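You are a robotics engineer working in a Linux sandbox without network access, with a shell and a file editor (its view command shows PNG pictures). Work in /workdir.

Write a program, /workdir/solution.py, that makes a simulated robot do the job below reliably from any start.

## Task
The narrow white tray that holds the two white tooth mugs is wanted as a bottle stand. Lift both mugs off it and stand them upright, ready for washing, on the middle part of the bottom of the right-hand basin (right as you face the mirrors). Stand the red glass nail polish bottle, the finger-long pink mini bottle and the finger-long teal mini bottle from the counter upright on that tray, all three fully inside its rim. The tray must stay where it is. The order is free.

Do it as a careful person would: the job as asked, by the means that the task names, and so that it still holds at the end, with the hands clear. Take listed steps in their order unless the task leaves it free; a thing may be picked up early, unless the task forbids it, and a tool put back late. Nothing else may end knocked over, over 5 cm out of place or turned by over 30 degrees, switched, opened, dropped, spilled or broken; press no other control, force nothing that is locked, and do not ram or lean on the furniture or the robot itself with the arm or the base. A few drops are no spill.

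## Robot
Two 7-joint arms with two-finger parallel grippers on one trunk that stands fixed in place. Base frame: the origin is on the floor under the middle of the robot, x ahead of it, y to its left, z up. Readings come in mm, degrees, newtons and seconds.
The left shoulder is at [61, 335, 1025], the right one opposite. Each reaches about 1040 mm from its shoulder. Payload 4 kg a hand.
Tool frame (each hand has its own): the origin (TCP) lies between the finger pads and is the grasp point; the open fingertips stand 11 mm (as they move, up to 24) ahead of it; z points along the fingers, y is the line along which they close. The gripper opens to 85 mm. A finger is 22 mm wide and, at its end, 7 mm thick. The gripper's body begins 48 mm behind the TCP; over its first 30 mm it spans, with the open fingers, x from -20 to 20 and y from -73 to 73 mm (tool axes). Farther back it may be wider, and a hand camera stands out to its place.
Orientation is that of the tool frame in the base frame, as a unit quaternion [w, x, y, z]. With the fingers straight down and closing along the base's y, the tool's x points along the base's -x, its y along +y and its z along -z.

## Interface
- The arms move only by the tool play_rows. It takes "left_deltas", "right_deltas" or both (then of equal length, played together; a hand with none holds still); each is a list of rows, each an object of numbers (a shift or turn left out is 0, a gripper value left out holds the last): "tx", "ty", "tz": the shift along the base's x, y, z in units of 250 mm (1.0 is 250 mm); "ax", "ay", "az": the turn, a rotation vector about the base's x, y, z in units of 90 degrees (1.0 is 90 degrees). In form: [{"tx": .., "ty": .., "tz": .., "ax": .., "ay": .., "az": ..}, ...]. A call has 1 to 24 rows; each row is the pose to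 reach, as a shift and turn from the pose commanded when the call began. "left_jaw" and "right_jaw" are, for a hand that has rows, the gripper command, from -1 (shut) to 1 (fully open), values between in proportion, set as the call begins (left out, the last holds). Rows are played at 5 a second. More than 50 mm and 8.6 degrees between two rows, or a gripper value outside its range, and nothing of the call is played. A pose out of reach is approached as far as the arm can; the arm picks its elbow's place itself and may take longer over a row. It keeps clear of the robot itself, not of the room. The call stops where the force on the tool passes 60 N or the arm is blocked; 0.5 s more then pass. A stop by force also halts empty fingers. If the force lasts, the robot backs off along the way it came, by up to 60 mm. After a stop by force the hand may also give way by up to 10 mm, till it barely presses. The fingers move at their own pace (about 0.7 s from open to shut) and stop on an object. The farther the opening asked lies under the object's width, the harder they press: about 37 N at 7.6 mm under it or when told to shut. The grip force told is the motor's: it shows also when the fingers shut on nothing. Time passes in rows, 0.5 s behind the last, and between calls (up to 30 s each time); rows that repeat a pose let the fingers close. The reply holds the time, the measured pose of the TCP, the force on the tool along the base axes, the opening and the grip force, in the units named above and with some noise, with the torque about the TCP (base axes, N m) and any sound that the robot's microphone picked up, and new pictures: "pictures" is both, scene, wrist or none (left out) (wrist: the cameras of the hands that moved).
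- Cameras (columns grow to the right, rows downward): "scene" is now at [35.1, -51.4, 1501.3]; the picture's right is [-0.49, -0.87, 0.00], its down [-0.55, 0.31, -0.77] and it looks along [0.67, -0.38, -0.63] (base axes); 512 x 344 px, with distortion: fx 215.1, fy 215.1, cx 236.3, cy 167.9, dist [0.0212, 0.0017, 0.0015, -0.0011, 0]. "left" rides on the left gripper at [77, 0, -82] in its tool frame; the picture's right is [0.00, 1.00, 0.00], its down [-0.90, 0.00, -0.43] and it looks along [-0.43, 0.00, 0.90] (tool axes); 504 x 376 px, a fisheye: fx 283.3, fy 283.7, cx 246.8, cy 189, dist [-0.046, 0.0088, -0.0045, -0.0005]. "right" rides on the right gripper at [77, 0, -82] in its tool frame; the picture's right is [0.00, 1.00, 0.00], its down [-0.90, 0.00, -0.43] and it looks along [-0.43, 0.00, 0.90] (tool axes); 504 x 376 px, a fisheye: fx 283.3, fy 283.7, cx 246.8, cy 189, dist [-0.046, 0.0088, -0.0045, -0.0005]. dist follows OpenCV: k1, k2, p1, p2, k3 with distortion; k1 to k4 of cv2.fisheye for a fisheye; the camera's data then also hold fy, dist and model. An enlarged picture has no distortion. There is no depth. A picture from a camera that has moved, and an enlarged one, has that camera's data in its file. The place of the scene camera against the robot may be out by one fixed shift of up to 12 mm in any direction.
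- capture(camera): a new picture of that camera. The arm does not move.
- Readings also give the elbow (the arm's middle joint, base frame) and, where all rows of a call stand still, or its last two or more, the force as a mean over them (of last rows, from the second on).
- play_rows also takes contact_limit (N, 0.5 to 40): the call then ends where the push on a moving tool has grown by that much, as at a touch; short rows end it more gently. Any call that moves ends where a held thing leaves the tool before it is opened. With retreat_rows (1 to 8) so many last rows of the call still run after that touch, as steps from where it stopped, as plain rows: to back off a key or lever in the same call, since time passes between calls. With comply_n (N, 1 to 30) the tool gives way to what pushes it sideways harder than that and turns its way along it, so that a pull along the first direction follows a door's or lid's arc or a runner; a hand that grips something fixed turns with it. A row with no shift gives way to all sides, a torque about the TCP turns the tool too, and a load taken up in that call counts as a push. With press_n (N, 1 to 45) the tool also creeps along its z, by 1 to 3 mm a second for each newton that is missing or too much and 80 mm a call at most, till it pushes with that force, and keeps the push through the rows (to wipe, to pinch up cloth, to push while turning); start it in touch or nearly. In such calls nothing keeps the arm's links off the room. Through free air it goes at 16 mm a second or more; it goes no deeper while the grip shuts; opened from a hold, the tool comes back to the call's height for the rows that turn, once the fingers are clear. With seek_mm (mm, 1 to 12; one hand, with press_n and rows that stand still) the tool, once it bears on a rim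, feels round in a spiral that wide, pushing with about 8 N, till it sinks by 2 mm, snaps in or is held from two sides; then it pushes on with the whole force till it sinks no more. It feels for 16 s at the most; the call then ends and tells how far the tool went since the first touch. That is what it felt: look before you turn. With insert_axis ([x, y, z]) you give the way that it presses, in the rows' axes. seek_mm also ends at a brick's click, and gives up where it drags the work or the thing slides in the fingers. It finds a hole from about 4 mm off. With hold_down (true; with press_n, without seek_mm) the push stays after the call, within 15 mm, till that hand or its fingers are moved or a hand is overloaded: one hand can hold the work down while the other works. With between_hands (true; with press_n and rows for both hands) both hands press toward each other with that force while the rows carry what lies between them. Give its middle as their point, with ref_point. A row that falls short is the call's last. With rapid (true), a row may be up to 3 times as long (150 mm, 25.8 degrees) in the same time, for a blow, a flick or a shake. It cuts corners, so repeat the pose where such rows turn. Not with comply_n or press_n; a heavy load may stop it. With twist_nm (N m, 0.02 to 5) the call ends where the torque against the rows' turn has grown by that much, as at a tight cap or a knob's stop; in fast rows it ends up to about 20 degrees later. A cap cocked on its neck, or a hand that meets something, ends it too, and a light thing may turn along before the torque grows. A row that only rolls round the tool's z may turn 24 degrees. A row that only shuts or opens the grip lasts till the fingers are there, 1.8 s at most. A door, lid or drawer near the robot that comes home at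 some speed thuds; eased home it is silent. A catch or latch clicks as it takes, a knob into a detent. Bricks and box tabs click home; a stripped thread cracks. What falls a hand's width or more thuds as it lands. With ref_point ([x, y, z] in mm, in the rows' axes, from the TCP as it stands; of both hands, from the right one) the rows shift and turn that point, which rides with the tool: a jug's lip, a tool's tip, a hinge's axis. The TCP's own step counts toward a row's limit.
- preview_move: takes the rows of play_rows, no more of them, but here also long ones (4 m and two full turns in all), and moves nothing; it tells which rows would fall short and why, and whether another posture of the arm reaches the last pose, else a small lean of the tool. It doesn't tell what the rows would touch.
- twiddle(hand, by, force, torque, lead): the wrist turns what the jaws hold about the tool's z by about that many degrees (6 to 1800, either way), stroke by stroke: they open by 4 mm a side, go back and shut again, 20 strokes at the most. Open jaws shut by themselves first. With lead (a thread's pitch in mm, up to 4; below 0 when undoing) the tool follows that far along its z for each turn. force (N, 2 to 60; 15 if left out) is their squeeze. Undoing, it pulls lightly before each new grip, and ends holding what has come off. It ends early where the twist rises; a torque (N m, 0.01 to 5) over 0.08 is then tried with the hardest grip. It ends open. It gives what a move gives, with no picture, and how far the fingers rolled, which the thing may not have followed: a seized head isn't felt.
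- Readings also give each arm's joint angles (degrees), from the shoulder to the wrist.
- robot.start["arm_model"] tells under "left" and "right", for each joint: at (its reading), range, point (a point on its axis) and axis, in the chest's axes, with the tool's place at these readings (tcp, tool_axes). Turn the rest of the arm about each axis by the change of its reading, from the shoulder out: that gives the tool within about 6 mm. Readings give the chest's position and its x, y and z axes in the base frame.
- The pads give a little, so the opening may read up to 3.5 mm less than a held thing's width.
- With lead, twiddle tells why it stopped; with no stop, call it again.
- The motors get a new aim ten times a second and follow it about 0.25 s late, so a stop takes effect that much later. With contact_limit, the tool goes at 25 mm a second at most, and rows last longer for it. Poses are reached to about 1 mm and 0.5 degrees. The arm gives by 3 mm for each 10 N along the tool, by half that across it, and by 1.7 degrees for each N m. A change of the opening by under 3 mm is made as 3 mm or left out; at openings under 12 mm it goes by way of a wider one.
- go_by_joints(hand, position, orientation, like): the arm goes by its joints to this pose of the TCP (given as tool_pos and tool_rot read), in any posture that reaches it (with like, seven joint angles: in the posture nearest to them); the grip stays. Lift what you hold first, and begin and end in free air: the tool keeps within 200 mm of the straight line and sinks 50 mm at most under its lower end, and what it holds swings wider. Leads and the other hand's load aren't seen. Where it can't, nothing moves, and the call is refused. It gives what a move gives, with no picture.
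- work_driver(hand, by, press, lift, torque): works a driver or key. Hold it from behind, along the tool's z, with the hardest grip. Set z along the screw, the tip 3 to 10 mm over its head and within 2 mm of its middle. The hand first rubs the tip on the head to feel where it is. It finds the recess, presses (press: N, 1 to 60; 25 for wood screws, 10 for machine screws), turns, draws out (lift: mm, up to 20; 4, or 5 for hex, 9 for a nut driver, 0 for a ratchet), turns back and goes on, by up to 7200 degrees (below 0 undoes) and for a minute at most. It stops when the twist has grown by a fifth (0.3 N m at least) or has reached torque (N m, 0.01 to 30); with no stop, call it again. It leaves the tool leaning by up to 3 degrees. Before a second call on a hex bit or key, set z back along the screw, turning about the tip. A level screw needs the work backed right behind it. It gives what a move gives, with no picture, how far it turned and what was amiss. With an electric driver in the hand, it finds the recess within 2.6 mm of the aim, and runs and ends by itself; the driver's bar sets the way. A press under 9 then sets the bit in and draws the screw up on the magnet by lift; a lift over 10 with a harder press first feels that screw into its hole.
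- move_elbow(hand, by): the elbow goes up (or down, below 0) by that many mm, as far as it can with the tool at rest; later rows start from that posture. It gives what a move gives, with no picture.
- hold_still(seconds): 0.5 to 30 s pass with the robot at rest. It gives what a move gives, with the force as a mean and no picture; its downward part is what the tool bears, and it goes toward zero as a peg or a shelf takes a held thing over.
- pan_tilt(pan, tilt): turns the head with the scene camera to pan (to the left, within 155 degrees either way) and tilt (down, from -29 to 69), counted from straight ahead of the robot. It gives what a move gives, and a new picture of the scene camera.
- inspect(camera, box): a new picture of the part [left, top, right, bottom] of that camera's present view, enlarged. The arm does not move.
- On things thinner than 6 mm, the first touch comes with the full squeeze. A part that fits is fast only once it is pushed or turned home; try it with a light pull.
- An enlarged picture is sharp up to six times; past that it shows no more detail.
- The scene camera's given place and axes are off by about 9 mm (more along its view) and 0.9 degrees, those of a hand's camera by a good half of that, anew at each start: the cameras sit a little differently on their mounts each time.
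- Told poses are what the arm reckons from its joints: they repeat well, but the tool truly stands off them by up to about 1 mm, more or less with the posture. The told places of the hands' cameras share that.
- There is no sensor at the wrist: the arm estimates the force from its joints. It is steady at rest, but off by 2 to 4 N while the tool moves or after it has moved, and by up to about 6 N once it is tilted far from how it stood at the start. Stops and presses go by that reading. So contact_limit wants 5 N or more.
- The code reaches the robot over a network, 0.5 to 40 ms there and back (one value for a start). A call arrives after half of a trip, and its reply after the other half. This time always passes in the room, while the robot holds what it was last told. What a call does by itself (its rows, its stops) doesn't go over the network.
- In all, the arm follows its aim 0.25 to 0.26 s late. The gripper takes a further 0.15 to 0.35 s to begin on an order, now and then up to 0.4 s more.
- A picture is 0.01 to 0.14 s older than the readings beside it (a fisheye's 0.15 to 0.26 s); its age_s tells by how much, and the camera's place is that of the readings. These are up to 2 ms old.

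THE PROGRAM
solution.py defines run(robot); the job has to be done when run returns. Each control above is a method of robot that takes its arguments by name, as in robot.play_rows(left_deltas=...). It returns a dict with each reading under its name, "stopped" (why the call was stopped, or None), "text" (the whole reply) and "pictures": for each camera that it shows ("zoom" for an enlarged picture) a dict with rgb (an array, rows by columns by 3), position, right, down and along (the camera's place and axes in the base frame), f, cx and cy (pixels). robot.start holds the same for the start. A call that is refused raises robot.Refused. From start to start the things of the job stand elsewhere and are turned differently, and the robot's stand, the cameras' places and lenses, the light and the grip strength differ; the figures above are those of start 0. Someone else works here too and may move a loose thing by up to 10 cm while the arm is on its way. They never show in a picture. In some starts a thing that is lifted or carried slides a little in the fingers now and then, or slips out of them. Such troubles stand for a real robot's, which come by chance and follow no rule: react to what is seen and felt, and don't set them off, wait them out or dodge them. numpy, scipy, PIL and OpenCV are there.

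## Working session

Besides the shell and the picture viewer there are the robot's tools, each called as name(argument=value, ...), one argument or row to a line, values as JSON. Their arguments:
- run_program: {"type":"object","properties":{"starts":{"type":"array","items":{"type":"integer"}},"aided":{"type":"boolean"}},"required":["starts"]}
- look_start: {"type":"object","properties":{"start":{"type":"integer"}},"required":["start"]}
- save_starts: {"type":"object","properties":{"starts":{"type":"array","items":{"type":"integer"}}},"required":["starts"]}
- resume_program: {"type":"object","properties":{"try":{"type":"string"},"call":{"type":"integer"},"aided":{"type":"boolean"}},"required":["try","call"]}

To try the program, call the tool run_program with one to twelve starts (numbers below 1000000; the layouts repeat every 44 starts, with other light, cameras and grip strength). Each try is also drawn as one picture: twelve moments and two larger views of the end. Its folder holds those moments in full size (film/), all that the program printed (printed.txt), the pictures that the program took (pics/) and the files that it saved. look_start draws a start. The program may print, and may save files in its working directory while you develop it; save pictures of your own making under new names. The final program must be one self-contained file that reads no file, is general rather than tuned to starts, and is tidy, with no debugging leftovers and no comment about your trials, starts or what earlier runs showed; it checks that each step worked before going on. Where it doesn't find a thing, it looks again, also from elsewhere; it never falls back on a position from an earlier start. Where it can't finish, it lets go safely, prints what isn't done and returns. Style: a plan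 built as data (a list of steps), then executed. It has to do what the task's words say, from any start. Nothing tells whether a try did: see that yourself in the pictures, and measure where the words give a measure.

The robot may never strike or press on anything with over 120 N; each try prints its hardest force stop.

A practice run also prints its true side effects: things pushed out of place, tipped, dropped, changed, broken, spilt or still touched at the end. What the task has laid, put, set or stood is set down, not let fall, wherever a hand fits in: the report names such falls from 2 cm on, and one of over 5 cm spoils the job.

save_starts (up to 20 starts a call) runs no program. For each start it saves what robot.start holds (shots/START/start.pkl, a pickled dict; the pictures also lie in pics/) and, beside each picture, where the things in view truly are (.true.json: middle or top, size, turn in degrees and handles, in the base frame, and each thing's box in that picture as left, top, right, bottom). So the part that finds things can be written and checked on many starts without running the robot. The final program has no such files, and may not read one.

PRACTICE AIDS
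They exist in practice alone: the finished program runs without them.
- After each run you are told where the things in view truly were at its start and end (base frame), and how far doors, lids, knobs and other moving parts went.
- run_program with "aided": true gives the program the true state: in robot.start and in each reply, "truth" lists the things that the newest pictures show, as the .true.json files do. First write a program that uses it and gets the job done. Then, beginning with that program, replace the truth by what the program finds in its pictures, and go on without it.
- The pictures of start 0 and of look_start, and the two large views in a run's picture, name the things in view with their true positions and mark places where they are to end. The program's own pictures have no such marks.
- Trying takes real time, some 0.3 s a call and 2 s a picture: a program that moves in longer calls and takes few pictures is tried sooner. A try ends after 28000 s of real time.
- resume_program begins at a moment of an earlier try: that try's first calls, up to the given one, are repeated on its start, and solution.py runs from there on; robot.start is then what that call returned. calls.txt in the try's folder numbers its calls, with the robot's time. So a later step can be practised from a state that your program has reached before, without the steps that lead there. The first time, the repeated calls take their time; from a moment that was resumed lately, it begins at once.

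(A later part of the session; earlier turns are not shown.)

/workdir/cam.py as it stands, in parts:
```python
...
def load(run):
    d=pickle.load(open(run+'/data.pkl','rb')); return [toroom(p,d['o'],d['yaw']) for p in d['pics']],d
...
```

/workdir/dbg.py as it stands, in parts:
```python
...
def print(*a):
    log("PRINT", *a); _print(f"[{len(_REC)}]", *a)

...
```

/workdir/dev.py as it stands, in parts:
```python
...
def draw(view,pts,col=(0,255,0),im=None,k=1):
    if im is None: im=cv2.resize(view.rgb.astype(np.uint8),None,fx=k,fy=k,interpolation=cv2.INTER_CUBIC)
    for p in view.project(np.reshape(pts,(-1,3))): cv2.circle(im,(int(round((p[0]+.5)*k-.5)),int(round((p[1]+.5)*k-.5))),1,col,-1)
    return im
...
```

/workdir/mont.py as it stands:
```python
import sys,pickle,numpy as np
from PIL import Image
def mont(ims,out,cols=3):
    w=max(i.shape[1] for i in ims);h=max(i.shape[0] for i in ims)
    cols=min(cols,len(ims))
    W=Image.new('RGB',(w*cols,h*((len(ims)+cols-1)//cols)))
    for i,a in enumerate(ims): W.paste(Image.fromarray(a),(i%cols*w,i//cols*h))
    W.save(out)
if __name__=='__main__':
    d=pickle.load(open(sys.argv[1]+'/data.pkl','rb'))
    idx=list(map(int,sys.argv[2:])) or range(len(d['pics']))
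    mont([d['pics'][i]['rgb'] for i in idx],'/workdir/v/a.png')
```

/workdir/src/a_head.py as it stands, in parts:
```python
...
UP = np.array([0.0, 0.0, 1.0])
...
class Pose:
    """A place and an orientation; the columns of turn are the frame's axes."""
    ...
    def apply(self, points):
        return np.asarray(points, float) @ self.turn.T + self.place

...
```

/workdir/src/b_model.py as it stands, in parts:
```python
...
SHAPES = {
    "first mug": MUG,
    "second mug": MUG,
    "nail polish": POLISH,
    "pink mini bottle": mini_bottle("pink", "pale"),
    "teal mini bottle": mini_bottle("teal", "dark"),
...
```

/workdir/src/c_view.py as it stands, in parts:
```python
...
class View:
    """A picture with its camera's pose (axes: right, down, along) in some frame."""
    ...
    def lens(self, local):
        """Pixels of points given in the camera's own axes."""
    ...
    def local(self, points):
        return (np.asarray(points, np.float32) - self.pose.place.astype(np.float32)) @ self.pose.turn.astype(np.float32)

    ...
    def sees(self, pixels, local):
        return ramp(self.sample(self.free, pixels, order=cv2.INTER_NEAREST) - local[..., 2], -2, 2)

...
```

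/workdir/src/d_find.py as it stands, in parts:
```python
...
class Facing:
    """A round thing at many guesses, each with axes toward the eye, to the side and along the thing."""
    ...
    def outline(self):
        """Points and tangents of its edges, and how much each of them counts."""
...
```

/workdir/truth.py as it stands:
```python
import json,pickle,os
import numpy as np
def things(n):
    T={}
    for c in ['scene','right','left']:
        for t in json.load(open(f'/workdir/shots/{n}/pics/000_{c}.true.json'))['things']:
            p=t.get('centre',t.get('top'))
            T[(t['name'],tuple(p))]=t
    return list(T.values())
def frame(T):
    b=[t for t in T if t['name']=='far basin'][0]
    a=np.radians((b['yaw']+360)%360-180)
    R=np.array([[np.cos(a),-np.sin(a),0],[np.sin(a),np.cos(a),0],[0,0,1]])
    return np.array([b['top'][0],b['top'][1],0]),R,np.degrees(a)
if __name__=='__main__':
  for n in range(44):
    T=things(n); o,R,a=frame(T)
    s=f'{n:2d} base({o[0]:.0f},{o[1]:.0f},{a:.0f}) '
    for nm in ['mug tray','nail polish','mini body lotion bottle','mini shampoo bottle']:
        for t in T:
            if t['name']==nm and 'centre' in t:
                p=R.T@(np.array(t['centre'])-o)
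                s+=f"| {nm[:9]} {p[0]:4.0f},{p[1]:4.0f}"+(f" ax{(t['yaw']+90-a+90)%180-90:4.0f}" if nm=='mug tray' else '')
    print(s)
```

```bash
cd /workdir && cat src/k_job.py dbg.py build.sh
```

```text
# ---------------------------------------------------------------- doing the job

@dataclass(frozen=True)
class Sight:
    """A look by a hand camera at a point, from a distance, at a slant from the vertical and toward a heading."""
    point: tuple
    distance: float
    slant: float
    heading: float
    areas: tuple = ()

    def stops(self, linkage):
        stops = []
        for off_slant, off_heading, over in itertools.product((0, -10, 10), (0, -20, 20), (False, True)):
            slant, heading = self.slant + off_slant, self.heading + off_heading
            turn = tool_turn(heading, slant + 15, 180) if over else tool_turn(heading, slant - 15)
            eye = self.point - self.distance * tool_turn(heading, slant)[:, 2]
            extra = abs(off_slant) / 10 + abs(off_heading) / 20
            stops += [replace(stop, strain=stop.strain + extra)
                      for stop in stops_at(linkage, [Pose(eye - turn @ [77, 0, -82], turn)], ELBOW_SWINGS[::2])]
        return stops


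BASIN_SIGHT = Sight((110, 20, 900), 470, 42, 0, (LEDGE, BOTTOM))
SIGHTS = (
    BASIN_SIGHT,
    Sight((50, -450, 830), 400, 32, 15, (COUNTER,)),
    Sight((130, 90, 900), 400, 42, 42, (LEDGE, BOTTOM)),
    Sight((80, -450, 830), 380, 40, -25, (COUNTER,)),
    Sight((130, 40, 900), 420, 42, -42, (LEDGE, BOTTOM)),
    Sight((60, -430, 830), 380, 35, 55, (COUNTER,)),
    Sight((10, 0, 850), 400, 12, 0, (BOTTOM,)),
)
CAREFUL_PUSH, LIGHT_TOUCH = 14.0, 6.0                      # N


class Job:
    """The robot at work. Each kind of step of the plan is a method of the same name."""

    def __init__(self, robot):
        self.rig = Rig(robot)
        self.hands = {side: Hand(self.rig, side) for side in ("left", "right")}
        self.scene = Scene()

    @property
    def linkages(self):
        return [hand.linkage for hand in self.hands.values()]

    def other(self, hand):
        return next(each for each in self.hands.values() if each is not hand)

    # ---- getting about

    def park(self, hand):
        if not hand.parked:
            linkage = hand.linkage
            poses = [Pose(linkage.mount.place + about_z(heading) @ [380, 0, 125], tool_turn(heading + spin, 0))
                     for heading in linkage.outward * np.array([50, 65, 80]) for spin in (0, 90, 180, 270)]
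            hand.travel(stops_at(linkage, poses, ELBOW_SWINGS[::2]), self.scene, self.other(hand))
            hand.parked = True

    def travel(self, hand, goals):
        self.park(self.other(hand))
        hand.travel(goals, self.scene, self.other(hand))

    def go_to_see(self, sight):
        """Bring a hand's camera to a sight; a hand that is at work already is asked first."""
        options = []
        for hand in self.hands.values():
            router = Router(hand.linkage, self.scene, hand_balls(FULL_OPENING), [])
            if stops := router.in_the_open(sight.stops(hand.linkage)):
                effort = min(stop.strain for stop in stops) + hand.pose.gap(stops[0].pose)[0] / 400
                options.append((effort + 2 * hand.parked, hand.side, stops))
        for _, side, stops in sorted(options):
            hand = self.hands[side]
            try:
                self.travel(hand, stops)
            except NoWay:
                continue
            if hand.width < FULL_OPENING - 2:
                hand.set_opening(FULL_OPENING)
            hand.settle()
            return hand
        return None

    # ---- looking

    def find_basin(self):
        picture, (pan, tilt) = self.rig.readings["pictures"]["scene"], self.rig.readings["head pan, tilt"]
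        fits = []
        for more_pan, more_tilt in ((0, -12), (25, -8), (-25, -8), (55, -8), (-55, -8), (0, 0)):
            fits.append(find_vanity(View(picture, View.told_pose(picture))))
            if fits[-1][1] > 0.33:
                break
            picture = self.rig.call("pan_tilt", pan=pan + more_pan, tilt=tilt + more_tilt)["pictures"]["scene"]
        self.rig.room = max(fits, key=lambda fit: fit[1])[0]
        for heading in (0, 25, -25):
            if hand := self.go_to_see(replace(BASIN_SIGHT, heading=heading)):
                correction, quality = refit_basin(hand.look())
                if quality > 0.25:
                    self.rig.room = self.rig.room @ correction
                    return
        raise Trouble("the basin was not found")

    def search(self, hand, area, names, seen, lying):
        """Look over an area and add to seen whichever of these things show there."""
        views = [(tile, hand.look(tile.corners(seen))) for tile in area.tiles()]

        def note(name, finds):
            finds = [find for find in finds if find.score > 1 and len(free_places(seen, find.shape, find.middle[None]))]
            if finds:
                seen.things[name] = max(finds, key=lambda find: find.score).pose

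        for name, pose in self.scene.things.items():
            if name in names:
                note(name, [find_near(view, self.scene, name) for tile, view in views if tile.holds(pose.place)])
        for name in names:
            if name not in seen.things:
                note(name, [find for tile, view in views for find in find_in(view, seen, SHAPES[name], tile, lying)])
        if area is LEDGE and seen.tray is None:
            seen.tray = search_tray(views, seen)

    def expected(self, name, area):
        alike = [pose for other, pose in self.scene.things.items() if SHAPES[other] is SHAPES[name]]
        return any(area.holds(pose.place) for pose in alike) if alike else area is (LEDGE if name in MUGS else COUNTER)

    def survey(self):
        """Find all things anew, from more sides and in more places as long as one is missing."""
        seen = replace(self.scene, things={})
        for rank, sight in enumerate(SIGHTS[:2] + SIGHTS):
            def wanted(area):
                return [name for name in SHAPES if name not in seen.things and (rank >= 2 or self.expected(name, area))]

            def worth_a_look(area):
                return wanted(area) or (seen.tray is None and area is LEDGE)

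            if any(map(worth_a_look, sight.areas)) and (hand := self.go_to_see(sight)):
                for area in filter(worth_a_look, sight.areas):
                    self.search(hand, area, wanted(area), seen, lying=rank >= 2)
        self.scene = seen
        if seen.tray is not None and any(LEDGE.holds(seen.things[name].place) for name in BOTTLES if name in seen.things):
            self.look_at_tray()

    def confirm(self, hand, name):
        """Check that a thing is about where it should be, and note its exact pose."""
        hand.settle()
        view = hand.look(box_round(self.scene.things[name], SHAPES[name], 30))
        find = find_near(view, self.scene, name)
        if find.score < 0.85:
            raise Trouble(f"the {name} isn't where it was expected")
        self.scene.things[name] = find.pose

    def look_at_tray(self, _step=None):
        """Measure the tray, and what stands on it, from close by."""
        for heading in (0, 35, -35):
            if not (hand := self.go_to_see(Sight(tuple(self.scene.tray.place), 290, 38, heading))):
                continue
            view = hand.look(self.scene.tray.apply(grid([-95, 95], [-60, 60], [0, 70])))
            on_it = [name for name, pose in self.scene.things.items() if tray_margin(self.scene.tray, pose.place) > -30]
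            for name in on_it:
                if (find := find_near(view, self.scene, name, 12.0)).score > 0.85:
                    self.scene.things[name] = find.pose
            near = np.arange(-20, 21, 2.5)
            guess = np.r_[self.scene.tray.place[:2], azimuth(self.scene.tray.turn[:, 0])]
            tray, quality = find_tray(view, self.scene, guess + grid(near, near, np.arange(-24, 25, 4)))
            if quality > 0.35:
                self.scene.tray = tray
                return
        self.scene.tray = None
        raise Trouble("the tray isn't where it was expected")

    # ---- taking

    def go_to_take(self, name, spot):
        """Go to where the best of the ways to bring a thing to a spot begins; returns its first visit."""
        for _, take, leave in itertools.islice(ways_to_bring(self.linkages, self.scene, name, spot), 20):
            hand, balls = self.hands[take.side], loaded_balls(SHAPES[name], take.grip)
            if Router(hand.linkage, self.scene.moved(name), balls, [], take.grip.held).route(take.exit, leave.entries):
                try:
                    self.travel(hand, take.entries)
                    return take
                except NoWay:
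                    continue
        raise Trouble(f"no hand can bring the {name} to its place")

    def approach(self, name, visit):
        """Bring the open fingers round a thing, looking on the way; returns False if it stands too far off for that."""
        hand, planned = self.hands[visit.side], self.scene.things[name]
        hand.set_opening(visit.grip.opening(taking=True))
        for leg in (visit.empty_way[0], 0 * UP):
            self.confirm(hand, name)
            moved = self.scene.things[name].place - planned.place
            if np.linalg.norm(moved) > 7:
                return False
            hand.way_out.insert(0, hand.pose)
            hand.go(visit.tool.shifted(moved + leg), contact_limit=CAREFUL_PUSH)
        return True

    def take(self, step):
        name = step.name
        for _ in range(3):
            visit = self.go_to_take(name, step.target(self.scene))
            self.scene.failures.append(visit.tool)
            if self.approach(name, visit):
                break
            self.scene.failures.pop()
        else:
            raise Trouble(f"the {name} can't be got at")
        hand, grip = self.hands[visit.side], visit.grip
        hand.set_opening(0)
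        off = hand.pose.inverse().apply(self.scene.things[name].place) - grip.held.place
        grip = replace(grip, held=grip.held.shifted(off * [1, 0, 1]))
        if abs(hand.width + 1.5 - grip.width) > 4 + 0.1 * grip.width or hand.width < 0.3 * grip.width:
            hand.set_opening(grip.opening(taking=True))
            raise Trouble(f"the fingers did not shut on the {name}")
        self.scene.failures.pop()
        self.scene = self.scene.moved(name)
        hand.load = Load(name, grip, hand.pose @ grip.held)
        hand.load.imprint = Imprint(hand.look_at_load(), hand.load.shape, grip.held)
        hand.way_out = [hand.pose.shifted(shift) for shift in visit.loaded_way]
        hand.back_out()

    # ---- leaving

    def go_to_leave(self, hand, spot):
        """Carry the load to just over a spot, watching how it sits; returns the visit and the pose it is to rest in."""
        hand.follow_load()
        for _ in range(4):
            site = Site([hand.linkage], self.scene, hand.load.name, spot, [hand.load.grip], False)
            for visit in itertools.islice(site.options_from(hand.angles), 8):
                try:
                    self.travel(hand, visit.entries)
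                    break
                except NoWay:
                    continue
            else:
                raise Trouble(f"the {hand.load.name} can't be set down there as it is held")
            resting = visit.tool @ visit.grip.held
            if hand.follow_load():
                continue
            for leg in (visit.loaded_way[0], LIFT * UP):
                hand.way_out.insert(0, hand.pose)
                hand.go((resting @ hand.load.grip.held.inverse()).shifted(leg), contact_limit=CAREFUL_PUSH)
            if not hand.follow_load():
                return visit, resting
            hand.back_out()
        raise Trouble(f"the {hand.load.name} keeps sliding in the fingers")

    def put_down(self, hand, spot, most_early=LIFT):
        """Lower the load till it is felt to stand, no more than so many mm early; then let go and look."""
        visit, resting = self.go_to_leave(hand, spot)
        name, grip = hand.load.name, hand.load.grip
        tool = resting @ grip.held.inverse()
        hand.way_out.insert(0, tool.shifted(LIFT * UP))
        hand.go(tool.shifted(LIFT * UP), contact_limit=CAREFUL_PUSH)
        for depth in (7, 16):
            if hand.glide(tool.shifted(-depth * UP), stride=2.5, contact_limit=LIGHT_TOUCH):
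                break
        early = hand.pose.place[2] - tool.place[2]
        if early > most_early:
            raise Trouble(f"the {name} met something {early:.0f} mm above its place")
        hand.load, self.scene = None, self.scene.moved(name, spot)
        hand.way_out = [hand.pose.shifted(shift) for shift in visit.empty_way]
        hand.set_opening(grip.opening(taking=False))
        hand.back_out()
        self.confirm(hand, name)

    def leave(self, step):
        hand = next(hand for hand in self.hands.values() if hand.load)
        self.put_down(hand, step.target(self.scene), 6.5 if step.on_tray else LIFT)

    def empty_the_hands(self):
        """Set down whatever is held, in the basin or where it came from, and get the hands into free air."""
        for hand in self.hands.values():
            spots = RELAY_SPOTS + MUG_SPOTS + [hand.load.origin] if hand.load else []
            for spot in spots:
                try:
                    hand.back_out()
                    if hand.load and is_free(self.scene, hand.load.name, spot):
                        self.put_down(hand, spot)
                except Trouble as trouble:
                    print(trouble)
            if hand.load:
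                above, opening = hand.pose, hand.load.grip.opening(taking=False)
                hand.glide(above.shifted((COUNTER_Z - above.place[2]) * UP), stride=5.0, contact_limit=LIGHT_TOUCH)
                hand.load, hand.way_out = None, [above]
                hand.set_opening(opening)
            hand.back_out()


def attempt(action):
    """Do something and tell what got in the way; returns whether nothing did."""
    try:
        action()
        return True
    except Trouble as trouble:
        print(trouble)
        return False


def run(robot):
    job = Job(robot)
    if attempt(job.find_basin):
        for _ in range(12):
            if attempt(job.survey):
                plan = make_plan(job.linkages, job.scene)
                if not plan:
                    break
                all(attempt(functools.partial(getattr(job, step.action), step)) for step in plan)
            attempt(job.empty_the_hands)
        for hand in job.hands.values():
            attempt(functools.partial(job.park, hand))
    undone = [name for name in SHAPES if not in_place(job.scene, name)]
    print("Not in place: " + ", ".join(undone) if undone else "Everything is in place.")


# ======================================================================== development harness
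import pickle, time, traceback
np.set_printoptions(precision=1, suppress=True, linewidth=170)
_LOG, _T0, _REC, _DRAW, _TRUTH, _G = [], time.time(), [], [], [], globals()
_print = print
def log(*a):
    _LOG.append(f"[{len(_REC)}] " + " ".join(f"{x:.2f}" if isinstance(x, float) else str(x) for x in a))
    if _G.get("_ECHO"): _print(_LOG[-1])
def print(*a):
    log("PRINT", *a); _print(f"[{len(_REC)}]", *a)

class _Recorder:
    def __init__(s, robot): s.r, s.start, s.Refused = robot, robot.start, robot.Refused
    def __getattr__(s, name):
        def f(**k):
            try: reply = getattr(s.r, name)(**k)
            except s.r.Refused as e:
                _REC.append((name, k, str(e))); log("REFUSED", name, str(e)); raise
            _REC.append((name, k, reply))
            if reply.get("stopped"): log("STOPPED", name, reply["stopped"][:110])
            if reply.get("pictures") and "truth" in reply:
                t = reply["truth"]; _TRUTH[:] = t["things"] if isinstance(t, dict) else t
            for line in reply["text"].splitlines():
                if "sound" in line.lower() or "heard" in line.lower(): log("SOUND", line[:120])
            return reply
        return f

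def _wrap(owner, name, after):
    inner = owner[name] if isinstance(owner, dict) else getattr(owner, name)
    def outer(*a, **k):
        t = time.time(); r = inner(*a, **k); after(r, time.time() - t, *a, **k); return r
    if isinstance(owner, dict): owner[name] = outer
    else: setattr(owner, name, outer)

_TRUE_NAME = {"first mug": "tooth mug", "second mug": "tooth mug", "nail polish": "nail polish", "pink mini bottle": "mini body lotion bottle", "teal mini bottle": "mini shampoo bottle", "tray": "mug tray"}
def _true(name, middle):
    found = [(_JOB.rig.room.inverse().apply(t["centre"]), t) for t in _TRUTH if t["name"] == _TRUE_NAME[name] and "centre" in t]
    return min(found, key=lambda f: np.linalg.norm(f[0] - middle)) if found else (None, None)
def _err(name, middle):
    p, t = _true(name, middle)
    return "" if t is None else f"ERR {middle - p} tilt{t.get('tilt')}"
def _desc(v):
    z, x = v.tool.turn[:, 2], v.tool.turn[:, 0]
    return f"{v.side} sur{v.grip.surcharge:.0f} t{polar(-z):.0f}{'u' if x[2] <= 0 else 'o'} h{azimuth(z) if polar(-z) > 1 else azimuth(-x):.0f} c{v.cost:.1f} at{v.tool.place} empty{v.empty_way.ravel().round().astype(int).tolist()} loaded{v.loaded_way.ravel().round().astype(int).tolist()}"
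def _mark(view, find, tag):
    if _G.get("_ECHO"): _DRAW.append((len(_REC), tag, view.picture, view.pose, view.free.copy(), find, list(_TRUTH), _JOB.rig.room))
def _name(shape): return next(n for n, s in SHAPES.items() if s is shape)
def _f(tag):
    def after(r, dt, view, *a, **k):
        if r.score > 0.6 or len(a[2]) == 400:
            log(tag, _name(r.shape), r.pose.place, f"e{r.edges:.2f} c{r.colours:.2f} s{r.score:.2f}", _err(_name(r.shape), r.pose.apply(UP * r.shape.height / 2)))
            _mark(view, r, tag)
    return after
for _n, _t in (("find_standing", "stand"), ("find_lying", "lie")): _wrap(_G, _n, _f(_t))
def _tray(r, dt, view, *a):
    t = _true("tray", r[0].place)[1]
    log("tray", r[0].place, float(azimuth(r[0].turn[:, 0])), r[1], _err("tray", r[0].place + 2 * UP), "" if t is None else f"yaw {wrap(azimuth(_JOB.rig.room.turn @ r[0].turn[:, 0]) - t['yaw'] - 90, 180):.1f}")
    _mark(view, r[0], "tray")
_wrap(_G, "find_tray", _tray)
def _follow(r, dt, s, view):
    hand = next(h for h in _JOB.hands.values() if h.load); half = UP * hand.load.shape.height / 2
    d = r[0] @ s.held.inverse(); p, t = _true(hand.load.name, (hand.pose @ r[0]).apply(half)); text = ""
    if t: text = f"TRUE shift {hand.pose.inverse().apply(p) - s.held.apply(half)} tilt {t.get('tilt')} (est {polar((hand.pose @ r[0]).turn[:, 2]):.1f})"
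    log("held", hand.load.name, f"n{len(s.points)} shift {r[0].apply(half) - s.held.apply(half)} swivel {to_vector(d.turn)[1]:.1f} q{r[1]:.2f} q0 {s.scores(view, np.zeros((1, 3)), 1.5)[0]:.2f} w{hand.width}", text)
    _mark(view, (s.points, d), "held")
_wrap(Imprint, "follow", _follow)
def _imprint(r, dt, s, view, shape, held):
    hand = next(h for h in _JOB.hands.values() if h.load); half = UP * shape.height / 2
    p, t = _true(hand.load.name, (hand.pose @ held).apply(half))
    log("imprint", len(s.points), "" if t is None else f"TRUE shift {hand.pose.inverse().apply(p) - held.apply(half)} tilt {t.get('tilt')}")
    _mark(view, (s.points, flat_pose(0, 0)), "held")
_wrap(Imprint, "__init__", _imprint)
_wrap(_G, "find_vanity", lambda r, dt, *a: log("vanity", r[0].place, float(azimuth(r[0].turn[:, 0])), r[1]))
_wrap(_G, "refit_basin", lambda r, dt, view: (log("refit", r[0].place, float(azimuth(r[0].turn[:, 0])), r[1]), _mark(view, r[0], "basin")))
_wrap(_G, "camera_error", lambda r, dt, *a: log("camera", r[0].place, r[1]))
_wrap(_G, "make_plan", lambda r, dt, *a: log("PLAN", f"{dt:.0f}s", [(s.name[:6], *s.spot.place[:2].round().tolist()) for s in r if s.action == "leave"]))
_wrap(Router, "route", lambda r, dt, s, *a: (r is None or dt > 1.5 or len(r) > 2) and log("route", s.linkage.side, f"{dt:.1f}s", r and [x.pose.place.round().tolist() for x in r]))
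_wrap(Hand, "swing", lambda r, dt, s, stop, *a: np.abs(stop.angles - s.angles).max() > 12 and log("posture off", stop.angles.round(), s.angles.round()))
_wrap(Hand, "set_opening", lambda r, dt, s, w: w < 80 and log("opening", float(w), "->", s.width, "F", s.reading("ft_force"), s.pose.place))
_wrap(Hand, "glide", lambda r, dt, s, p, **k: (r or k.get("stride")) and log("glide", (r or "")[:25], s.pose.place - p.place, "F", s.reading("ft_force"), s.angles.round()))
_wrap(Job, "__init__", lambda r, dt, s, robot: _G.__setitem__("_JOB", s))
def _room(r, dt, s):
    t = [t for t in _TRUTH if t["name"] == "far basin"]
    log("room", s.rig.room.place, float(azimuth(s.rig.room.turn[:, 0])), f"TRUE at {s.rig.room.inverse().apply(t[0]['top'])} yaw {t[0]['yaw']}" if t else "")
_wrap(Job, "find_basin", _room)
_wrap(Job, "survey", lambda r, dt, s: log("SURVEY", f"{dt:.0f}s", {n[:6]: p.place.round().tolist() + [round(polar(p.turn[:, 2]))] for n, p in s.scene.things.items()}))
_wrap(Job, "go_to_take", lambda r, dt, s, name, spot: log("TAKE", name, _desc(r)))
_wrap(Job, "go_to_leave", lambda r, dt, s, hand, spot: log("LEAVE", hand.load.name, spot.place, _desc(r[0])))
_run = run
def run(robot):
    try: _run(_Recorder(robot))
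    except Exception:
        if _G.get("_ECHO"): raise
        print(traceback.format_exc())
    if _G.get("_ECHO"): return
    _print(f"calls {len(_REC)} real {time.time() - _T0:.0f}s")
    open("log.txt", "w").write("\n".join(_LOG) + "\n")
    pickle.dump((robot.start, _REC), open("rec.pkl", "wb"))
#!/bin/bash
cd /workdir
if [ "$1" = final ]; then cat src/[a-y]_*.py > solution.py; else cat src/[a-y]_*.py dbg.py > solution.py; fi
python -c "import ast;ast.parse(open('/workdir/solution.py').read())"
```

```bash
cd /workdir && cat holds.py replay.py showf.py regress.py summ.py lg.py; ls runs; ls runs/017_start14
```

```text
"""python holds.py RUN...: replay; dump finds.pkl and holds.pkl (in-hand pictures with truth)"""
import sys,types,pickle,os,numpy as np
from replay import Fake,End
for run in sys.argv[1:]:
    if os.path.exists(run+'/holds.pkl'): continue
    m=types.ModuleType('sol');sys.modules['sol']=m;G=m.__dict__
    exec(compile(open(run+'/solution.py').read(),'sol','exec'),G);G['_ECHO']=True;G['_print']=lambda *a:None
    H=[];old=G['Hand'].look_at_load
    def look(s):
        v=old(s);L=s.load;half=G['UP']*L.shape.height/2
        if L.imprint is None: H.append(dict(run=run[5:],name=L.name,held=(L.grip.held.place,L.grip.held.turn),sur=L.grip.surcharge,views=[]))
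        p,t=G['_true'](L.name,(s.pose@L.grip.held).apply(half))
        H[-1]['views'].append(dict(i=len(G['_REC']),pic=v.picture,pose=(v.pose.place,v.pose.turn),free=v.free.astype(np.float16),tool=(s.pose.place,s.pose.turn),width=s.width,true=None if t is None else s.pose.inverse().apply(p),t=t,room=G['_JOB'].rig.room.turn))
        return v
    G['Hand'].look_at_load=look
    try: G['run'](Fake(run,10**6))
    except End: pass
    pickle.dump(H,open(run+'/holds.pkl','wb'));out=[]
    for i,tag,pic,pose,free,f,truth,room in G['_DRAW']:
        d=dict(i=i,tag=tag,pic=pic,pose=(pose.place,pose.turn),free=free,truth=truth,room=(room.place,room.turn))
        if tag=='held': d.update(name=tag,points=f[0],fit=(f[1].place,f[1].turn))
        elif hasattr(f,'shape'): d.update(name=G['_name'](f.shape),fit=(f.pose.place,f.pose.turn),e=f.edges,c=f.colours)
        else: d.update(name=tag,fit=(f.place,f.turn))
        out.append(d)
    pickle.dump(out,open(run+'/finds.pkl','wb'))
"""python replay.py RUN LAST : re-run the run's own solution on its recorded replies; keeps drawn finds in finds.pkl"""
import sys,pickle,os
import numpy as np,cv2
class End(BaseException): pass
class Fake:
    class Refused(Exception): pass
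    def __init__(s,run,last):
        s.start,s.rec=pickle.load(open(run+'/rec.pkl','rb'));s.i=0;s.last=min(last,len(s.rec))
    def __getattr__(s,name):
        def f(**k):
            if s.i>=s.last: raise End()
            n,a,r=s.rec[s.i];s.i+=1
            if n!=name: print('DIVERGED at',s.i,n,name);raise End()
            if isinstance(r,str): raise s.Refused(r)
            return r
        return f
def replay(run,last=10**6,src=None,echo=False):
    import types
    m=types.ModuleType('sol');sys.modules['sol']=m;G=m.__dict__
    exec(compile(open(src or run+'/solution.py').read(),'sol','exec'),G);G['_ECHO']=True
    if not echo: G['_print']=lambda *a:None
    try: G['run'](Fake(run,last))
    except End: pass
    return G
if __name__=='__main__':
    run=sys.argv[1];G=replay(run,int(sys.argv[2]) if len(sys.argv)>2 else 10**6)
    out=[]
    for i,tag,pic,pose,free,f,truth,room in G['_DRAW']:
        d=dict(i=i,tag=tag,pic=pic,pose=(pose.place,pose.turn),free=free,truth=truth,room=(room.place,room.turn))
        if tag=='held': d.update(name=tag,points=f[0],fit=(f[1].place,f[1].turn))
        elif hasattr(f,'shape'): d.update(name=G['_name'](f.shape),fit=(f.pose.place,f.pose.turn),e=f.edges,c=f.colours)
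        else: d.update(name=tag,fit=(f.place,f.turn))
        out.append(d)
    pickle.dump(out,open(run+'/finds.pkl','wb'));print(len(out),'finds')
from dev import *
def overlay(d,fit=None,col=(0,255,0),im=None):
    v=View(d['pic'],Pose(*d['pose']));p=fit or Pose(*d['fit']);v.free=d['free']
    if im is None:
        im=v.rgb.copy();m=d['free']<5000;im[m]=im[m]*0.85+np.array([0,0,35]);im=im.clip(0,255).astype(np.uint8)
    if d['tag']=='tray': pts=tray_outline()[0]@p.turn.T+p.place*[1,1,0]
    elif d['tag']=='basin': pts=p.apply(basin_outline(10)[0])
    elif d['tag']=='held': pts=p.apply(d['points'])
    else:
        o=Facing(v,SHAPES[d['name']],p.place[None],p.turn[None,:,2]).outline();loc=v.local(o[0]);pts=o[0][(o[2]*v.sees(v.lens(loc),loc))>0.2]
    draw(v,pts,col,im);cv2.putText(im,f"{d['i']} {d['tag']}",(5,20),0,0.6,(255,255,0),2);return im
if __name__=='__main__':
    F=pickle.load(open(sys.argv[1]+'/finds.pkl','rb'));idx=list(map(int,sys.argv[2:]))
    mont([overlay(d) for d in F if d['i'] in idx],'v/a.png',3)
"""python regress.py RUN...: refit the recorded close finds near the truth"""
from dev import *
TN={"first mug":"tooth mug","nail polish":"nail polish","pink mini bottle":"mini body lotion bottle","teal mini bottle":"mini shampoo bottle"}
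rng=np.random.default_rng(0)
for run in sys.argv[1:]:
    seen=set()
    for d in pickle.load(open(run+'/finds.pkl','rb')):
        if d['tag']!='stand': continue
        sh=SHAPES[d['name']];room=Pose(*d['room']).inverse();v=View(d['pic'],Pose(*d['pose']));v.free=d['free'];fit=d['fit'][0]
        ts=[room.apply(t['centre']) for t in d['truth'] if t['name']==TN[d['name']]]
        if not ts: continue
        t=min(ts,key=lambda p:np.linalg.norm(p[:2]-fit[:2]));dist=np.linalg.norm(v.pose.place-fit)
        false=np.linalg.norm(t[:2]-fit[:2])>22
        if dist>300 or false: continue
        c=fit[:2] if false else t[:2]+rng.normal(0,4,2)
        f=find_standing(v,Scene(),sh,c+Area((-24,-24),(24,24)).places(2.5),2.5,0.0 if false else 0.6)
        e=np.linalg.norm(f.pose.place[:2]-t[:2])
        if (false and f.score>0.9) or (not false and (e>3.5 or f.score<1.25)):
            print(run[5:],d['i'],d['name'][:6],'FALSE' if false else 'true',f'd{dist:.0f} off{np.linalg.norm(v.pose.place[:2]-t[:2]):.0f} err{e:.1f} e{f.edges:.2f} c{f.colours:.2f} s{f.score:.2f} (was e{d["e"]:.2f} c{d["c"]:.2f})',f.pose.place.round())
"""python summ.py RUNPREFIX: end margins and events, from the logged truth"""
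import sys,glob,pickle,re
import numpy as np
N={'nail polish':18.5,'mini body lotion bottle':15,'mini shampoo bottle':15}
def margin(tray,p,r):
    a=np.radians(tray['yaw']+90);d=np.subtract(p[:2],tray['centre'][:2]);l=np.abs([d[0]*np.cos(a)+d[1]*np.sin(a),-d[0]*np.sin(a)+d[1]*np.cos(a)])-[45,9]
    return 27-np.linalg.norm(np.maximum(l,0))-min(l.max(),0)-r
for run in sorted(glob.glob('runs/'+sys.argv[1]+'*'),key=lambda s:int(s.split('start')[1].split('_')[0])):
    start,rec=pickle.load(open(run+'/rec.pkl','rb'));last={};mugs=[];ev=[];held=0
    for i,(n,k,r) in enumerate([(0,0,start)]+rec):
        if isinstance(r,str) or 'truth' not in r or not r.get('pictures'): continue
        T=r['truth'];T=T['things'] if isinstance(T,dict) else T
        m=[t for t in T if t['name']=='tooth mug']
        if len(m)==2: mugs=m
        for t in T:
            if t['name'] in N or t['name']=='mug tray':
                if 'centre' not in t: continue
                o=last.get(t['name'])
                if o and abs(o['centre'][2]-t['centre'][2])<30 and t['foot_top_z'][0]<815 and o['foot_top_z'][0]<815 or (o and t['name']=='mug tray'):
                    d=np.linalg.norm(np.subtract(o['centre'],t['centre']))
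                    if d>3.5: ev.append(f"{i}:{t['name'][-12:]} moved {d:.0f}")
                last[t['name']]=t
            if t['name']=='far basin': basin=t
    a=np.radians(basin['yaw']-180);R=np.array([[np.cos(a),np.sin(a)],[-np.sin(a),np.cos(a)]])
    L=open(run+'/log.txt').read()
    print(run[5:],'margins',[round(margin(last['mug tray'],last[n]['centre'],N[n])) if last[n]['tilt']<3 else 'TILT' for n in N],'mugs',[(R@np.subtract(m['centre'][:2],basin['top'][:2])).round().astype(int).tolist() for m in mugs],ev,
          'slides',[(a,b) for a,b,c in [(l.split(']')[0][1:],re.search(r'TRUE shift \[(.*?)\]',l),l) for l in L.splitlines() if '] held' in l] if b and np.abs(np.array(b[1].split(),float)).max()>4 for b in [b[1]]][:3])
"""python lg.py RUN [from] [to] [regex]: the log without weak or far-off finds"""
import sys,re
lo=int(sys.argv[2]) if len(sys.argv)>2 else 0;hi=int(sys.argv[3]) if len(sys.argv)>3 else 10**6
pat=sys.argv[4] if len(sys.argv)>4 else '.'
L=open('runs/'+sys.argv[1]+'/log.txt').read().splitlines()
for k,l in enumerate(L):
    m=re.match(r'\[(\d+)\]',l)
    if not m or not lo<=int(m[1])<=hi or not re.search(pat,l): continue
    s=re.search(r' s(\d\.\d+)',l)
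    if s and float(s[1])<1 and not (k+1<len(L) and 'PRINT' in L[k+1]): continue
    if re.search(r'\] (opening [1-9]|STOPPED play_rows.*as much as)',l): continue
    l=re.sub(r' +',' ',l).replace('[ ','[').replace(' ]',']').replace(' mini bottle','').replace('first mug','mug').replace('nail polish','polish').replace('. ',' ').replace('.]',']').replace(' tilt0','')
    print(l[:200])
002_start1
005_start0
006_start13
007_start37
008_start14
009_start2
010_start2
011_start18
012_start0
013_start0
014_start0
015_start0
015_start1
016_start1
016_start2
016_start3
016_start4
016_start5
016_start6
017_start10
017_start11
017_start12
017_start13
017_start14
017_start7
017_start8
017_start9
calls.txt
film
film.png
finds.pkl
holds.pkl
log.txt
pics
printed.txt
rec.pkl
solution.py
```

```bash
cd /workdir && cat dev.py && cat > hl.py <<'EOF'
from dev import *
import glob
def holds():
    out=[]
    for f in sorted(glob.glob('runs/*/holds.pkl')): out+=pickle.load(open(f,'rb'))
    return out
def info(h):
    held=Pose(*h['held']);sh=SHAPES[h['name']];z=held.turn[:,2]
    return held,sh,np.degrees(np.arctan2(z[0],-z[2]))
if __name__=='__main__':
    for k,h in enumerate(holds()):
        held,sh,tilt=info(h);c=held.apply(UP*sh.height/2)
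        tr=[v['true'] for v in h['views']]
        if tr[0] is None: print(k,h['run'],'none');continue
        d=[(t-tr[0]) if t is not None else np.zeros(3) for t in tr]
        m=max(d,key=np.linalg.norm)
        print(k,h['run'][4:],h['name'][:6],f"sur{h['sur']:.0f} t{tilt:.0f} e0{(tr[0]-c).round().astype(int)} d{m.round().astype(int)} tl{max(v['t'].get('tilt',0) for v in h['views'] if v['t'])} dw{h['views'][-1]['width']-h['views'][0]['width']:.1f}")
EOF
export OMP_NUM_THREADS=1 OPENBLAS_NUM_THREADS=1; python hl.py | tr -s ' ' | sed 's/\[ /[/g'
```

```text
import os,glob,pickle,sys,time,json
import numpy as np
np.set_printoptions(precision=2,suppress=True,linewidth=170)
exec(''.join(open(f).read() for f in sorted(glob.glob('/workdir/src/[a-y]_*.py'))))
import truth
from mont import mont
def tpose(s,h):
    q=s[h+'_tool_rot'];return Pose(np.array(s[h+'_tool_pos']),Rotation.from_quat([*q[1:],q[0]]).as_matrix())
def start(n): return pickle.load(open(f'/workdir/shots/{n}/start.pkl','rb'))
def true_room(n):
    o,R,a=truth.frame(truth.things(n));return Pose(o,R)
def draw(view,pts,col=(0,255,0),im=None,k=1):
    if im is None: im=cv2.resize(view.rgb.astype(np.uint8),None,fx=k,fy=k,interpolation=cv2.INTER_CUBIC)
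    for p in view.project(np.reshape(pts,(-1,3))): cv2.circle(im,(int(round((p[0]+.5)*k-.5)),int(round((p[1]+.5)*k-.5))),1,col,-1)
    return im
def runviews(run,err=None,i0=0):
    d=pickle.load(open(run+'/data.pkl','rb'));room=flat_pose(d['o'][0],d['o'][1],d['yaw'])
    p=d['pics'][i0];h=p['cam']
    if err is None:
        err,q=camera_error(View(p,tpose(p['state'],h).inverse()@View.told_pose(p)),p['state'][h+'_gripper_width']);print('cal',err.place,to_vector(err.turn),q)
    return [View(p,room.inverse()@View.told_pose(p)@(err if p['cam']==h else flat_pose(0,0))) for p in d['pics']],d,room
0 start1 first sur0 t-30 e0[0 1 0] d[-1 0 1] tl0 dw0.0
1 start1 second sur4 t36 e0[-1 -1 -1] d[2 0 3] tl5 dw-0.9
2 start1 pink m sur0 t-38 e0[0 -1 0] d[1 0 0] tl0 dw0.0
3 start1 nail p sur0 t30 e0[-4 0 6] d[-1 1 0] tl2 dw0.0
4 start1 first sur0 t30 e0[0 -1 -1] d[1 1 1] tl2 dw-0.5
5 start1 second sur4 t-36 e0[0 0 0] d[-2 -1 2] tl3 dw-0.4
6 start1 pink m sur0 t46 e0[0 0 0] d[-2 0 2] tl0 dw0.0
7 start1 nail p sur0 t-30 e0[-1 0 0] d[0 -1 1] tl0 dw0.0
8 start1 teal m sur0 t-38 e0[1 0 -1] d[0 -1 -1] tl0 dw0.0
9 start2 first sur4 t-36 e0[-1 -1 0] d[0 1 0] tl1 dw0.0
10 start2 second sur0 t54 e0[1 1 0] d[0 -1 0] tl1 dw0.0
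11 start2 nail p sur0 t54 e0[0 0 0] d[0 0 -1] tl2 dw0.0
12 start2 pink m sur0 t46 e0[0 0 0] d[1 1 0] tl2 dw0.0
13 start2 teal m sur0 t30 e0[0 0 0] d[-1 1 0] tl1 dw0.0
14 start3 first sur0 t-30 e0[1 1 -1] d[0 -1 1] tl0 dw0.0
15 start3 second sur4 t-36 e0[0 -1 -1] d[-1 0 0] tl1 dw0.0
16 start3 nail p sur0 t-38 e0[1 0 -1] d[1 0 4] tl3 dw0.0
17 start3 pink m sur0 t-30 e0[0 0 0] d[3 0 -1] tl3 dw0.0
18 start3 teal m sur0 t30 e0[-1 0 0] d[-9 0 10] tl5 dw-0.5
19 start4 first sur0 t54 e0[-1 1 -2] d[-1 -1 0] tl0 dw0.0
20 start4 second sur0 t-46 e0[-1 0 0] d[1 0 0] tl0 dw0.0
21 start4 pink m sur0 t54 e0[-2 0 -2] d[1 1 1] tl0 dw0.0
22 start4 nail p sur0 t54 e0[-2 -1 -3] d[-1 2 0] tl3 dw-0.9
23 start4 teal m sur0 t15 e0[1 0 0] d[-2 0 4] tl2 dw-0.6
24 start4 teal m sur0 t54 e0[-2 0 0] d[0 -1 0] tl0 dw0.0
25 start5 first sur4 t36 e0[1 0 0] d[-1 0 0] tl1 dw0.0
26 start5 second sur4 t36 e0[0 1 0] d[-1 -1 0] tl3 dw0.0
27 start5 pink m sur0 t-15 e0[0 0 0] d[0 1 0] tl0 dw0.0
28 start5 pink m sur0 t46 e0[0 0 1] d[0 -1 0] tl0 dw0.0
29 start5 teal m sur0 t54 e0[-1 0 -1] d[0 -1 0] tl0 dw0.0
30 start5 nail p sur0 t54 e0[-4 0 -5] d[-1 0 0] tl1 dw0.0
31 start6 first sur4 t27 e0[0 1 0] d[1 0 0] tl1 dw0.0
32 start6 second sur4 t36 e0[1 0 0] d[1 1 0] tl1 dw0.0
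33 start6 pink m sur0 t0 e0[0 0 0] d[0 0 0] tl0 dw0.0
34 start6 pink m sur0 t46 e0[-1 0 0] d[0 -1 1] tl4 dw0.0
35 start6 nail p sur0 t30 e0[-2 -1 -1] d[1 0 0] tl2 dw0.0
36 start6 teal m sur0 t-38 e0[2 0 -1] d[0 0 0] tl0 dw0.0
37 start10 first sur4 t27 e0[1 1 0] d[0 0 0] tl1 dw0.0
38 start10 second sur0 t46 e0[2 0 1] d[-1 0 -1] tl0 dw0.0
39 start11 first sur0 t30 e0[2 0 0] d[0 -1 1] tl0 dw0.0
40 start11 second sur4 t-36 e0[-1 1 0] d[1 -1 0] tl1 dw0.0
41 start11 nail p sur0 t15 e0[2 0 1] d[0 0 -1] tl1 dw0.0
42 start11 nail p sur0 t46 e0[0 0 2] d[0 1 0] tl2 dw0.0
43 start11 pink m sur0 t46 e0[-1 -1 -1] d[1 1 0] tl3 dw0.0
44 start11 pink m sur0 t30 e0[-1 -1 1] d[0 0 1] tl0 dw0.0
45 start11 teal m sur0 t46 e0[0 0 0] d[0 0 0] tl1 dw0.0
46 start12 first sur0 t30 e0[-1 1 -1] d[0 -1 1] tl2 dw0.0
47 start12 second sur4 t-36 e0[-1 -1 0] d[-1 1 0] tl1 dw0.0
48 start12 nail p sur0 t-38 e0[-1 -1 1] d[0 -1 0] tl2 dw0.0
49 start12 pink m sur0 t46 e0[-1 1 -1] d[0 0 0] tl1 dw0.0
50 start12 teal m sur0 t30 e0[-2 -1 -1] d[1 2 1] tl1 dw0.0
51 start13 second sur4 t-36 e0[-3 -1 1] d[0 2 2] tl7 dw-2.8
52 start13 first sur0 t-38 e0[-1 1 0] d[-3 -2 0] tl2 dw-3.2
53 start13 pink m sur0 t-38 e0[0 1 0] d[1 -1 0] tl0 dw0.0
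54 start13 teal m sur0 t54 e0[-1 0 -1] d[0 0 1] tl0 dw0.0
55 start13 nail p sur0 t-46 e0[-2 0 2] d[0 0 -1] tl2 dw0.0
56 start14 first sur4 t36 e0[0 -1 -1] d[0 1 0] tl1 dw0.0
57 start14 second sur4 t36 e0[1 1 0] d[0 -1 0] tl1 dw0.0
58 start14 pink m sur0 t-46 e0[0 0 0] d[0 -1 0] tl1 dw0.0
59 start14 teal m sur0 t46 e0[0 0 0] d[1 0 1] tl21 dw0.0
60 start14 teal m sur2 t-54 e0[-1 0 1] d[-1 0 0] tl90 dw0.0
61 start14 nail p sur0 t38 e0[0 0 0] d[1 -1 0] tl1 dw0.0
62 start7 second sur4 t-36 e0[-1 0 0] d[1 0 0] tl1 dw0.0
63 start7 first sur4 t36 e0[1 -1 0] d[-1 1 1] tl1 dw0.0
64 start7 nail p sur0 t46 e0[-1 1 -1] d[-6 -1 5] tl0 dw-0.8
65 start7 pink m sur0 t54 e0[0 0 -1] d[-4 0 0] tl2 dw-0.3
66 start7 teal m sur0 t-38 e0[-1 0 1] d[3 1 1] tl1 dw0.0
67 start8 first sur0 t38 e0[1 -1 0] d[1 1 1] tl1 dw0.0
68 start8 second sur4 t-36 e0[-3 -2 2] d[3 3 0] tl1 dw0.0
69 start8 pink m sur0 t-38 e0[-4 0 3] d[1 -1 0] tl0 dw0.0
70 start8 teal m sur0 t-38 e0[-1 0 1] d[0 1 0] tl0 dw0.0
71 start8 nail p sur0 t30 e0[1 1 0] d[0 1 0] tl1 dw0.0
72 start9 first sur0 t38 e0[0 -1 -1] d[0 1 1] tl0 dw0.0
73 start9 second sur4 t36 e0[0 0 0] d[-1 0 0] tl2 dw0.0
74 start9 pink m sur0 t46 e0[-1 0 -1] d[-1 0 0] tl2 dw0.0
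75 start9 teal m sur0 t30 e0[0 -1 0] d[-1 1 -1] tl0 dw0.0
```

```bash
cd /workdir && cat mont.py && cat > hv.py <<'EOF'
from hl import *
def hview(v):
    w=View(v['pic'],Pose(*v['pose']));w.free=v['free'].astype(np.float32);return w
def model(w,sh,p,im,col=(0,255,0)):
    o=Facing(w,sh,p.place[None],p.turn[None,:,2]).outline();loc=w.local(o[0]);pts=o[0][(o[2]*w.sees(w.lens(loc),loc))>0.2]
    return draw(w,pts,col,im)
if __name__=='__main__':
    H=holds();ims=[]
    for a in sys.argv[1:]:
        k,*js=map(int,a.split(':'));h=H[k];held,sh,t=info(h)
        for j in js or range(len(h['views'])):
            w=hview(h['views'][j]);im=w.rgb.clip(0,255).astype(np.uint8).copy();model(w,sh,held,im)
            cv2.putText(im,f"{k}:{j} t{t:.0f}",(5,30),0,1,(255,255,0),2);ims.append(im)
    mont(ims,'v/a.png',4)
EOF
export OMP_NUM_THREADS=1 OPENBLAS_NUM_THREADS=1; python hv.py 18 59 64
```

```text
import sys,pickle,numpy as np
from PIL import Image
def mont(ims,out,cols=3):
    w=max(i.shape[1] for i in ims);h=max(i.shape[0] for i in ims)
    cols=min(cols,len(ims))
    W=Image.new('RGB',(w*cols,h*((len(ims)+cols-1)//cols)))
    for i,a in enumerate(ims): W.paste(Image.fromarray(a),(i%cols*w,i//cols*h))
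    W.save(out)
if __name__=='__main__':
    d=pickle.load(open(sys.argv[1]+'/data.pkl','rb'))
    idx=list(map(int,sys.argv[2:])) or range(len(d['pics']))
    mont([d['pics'][i]['rgb'] for i in idx],'/workdir/v/a.png')
```

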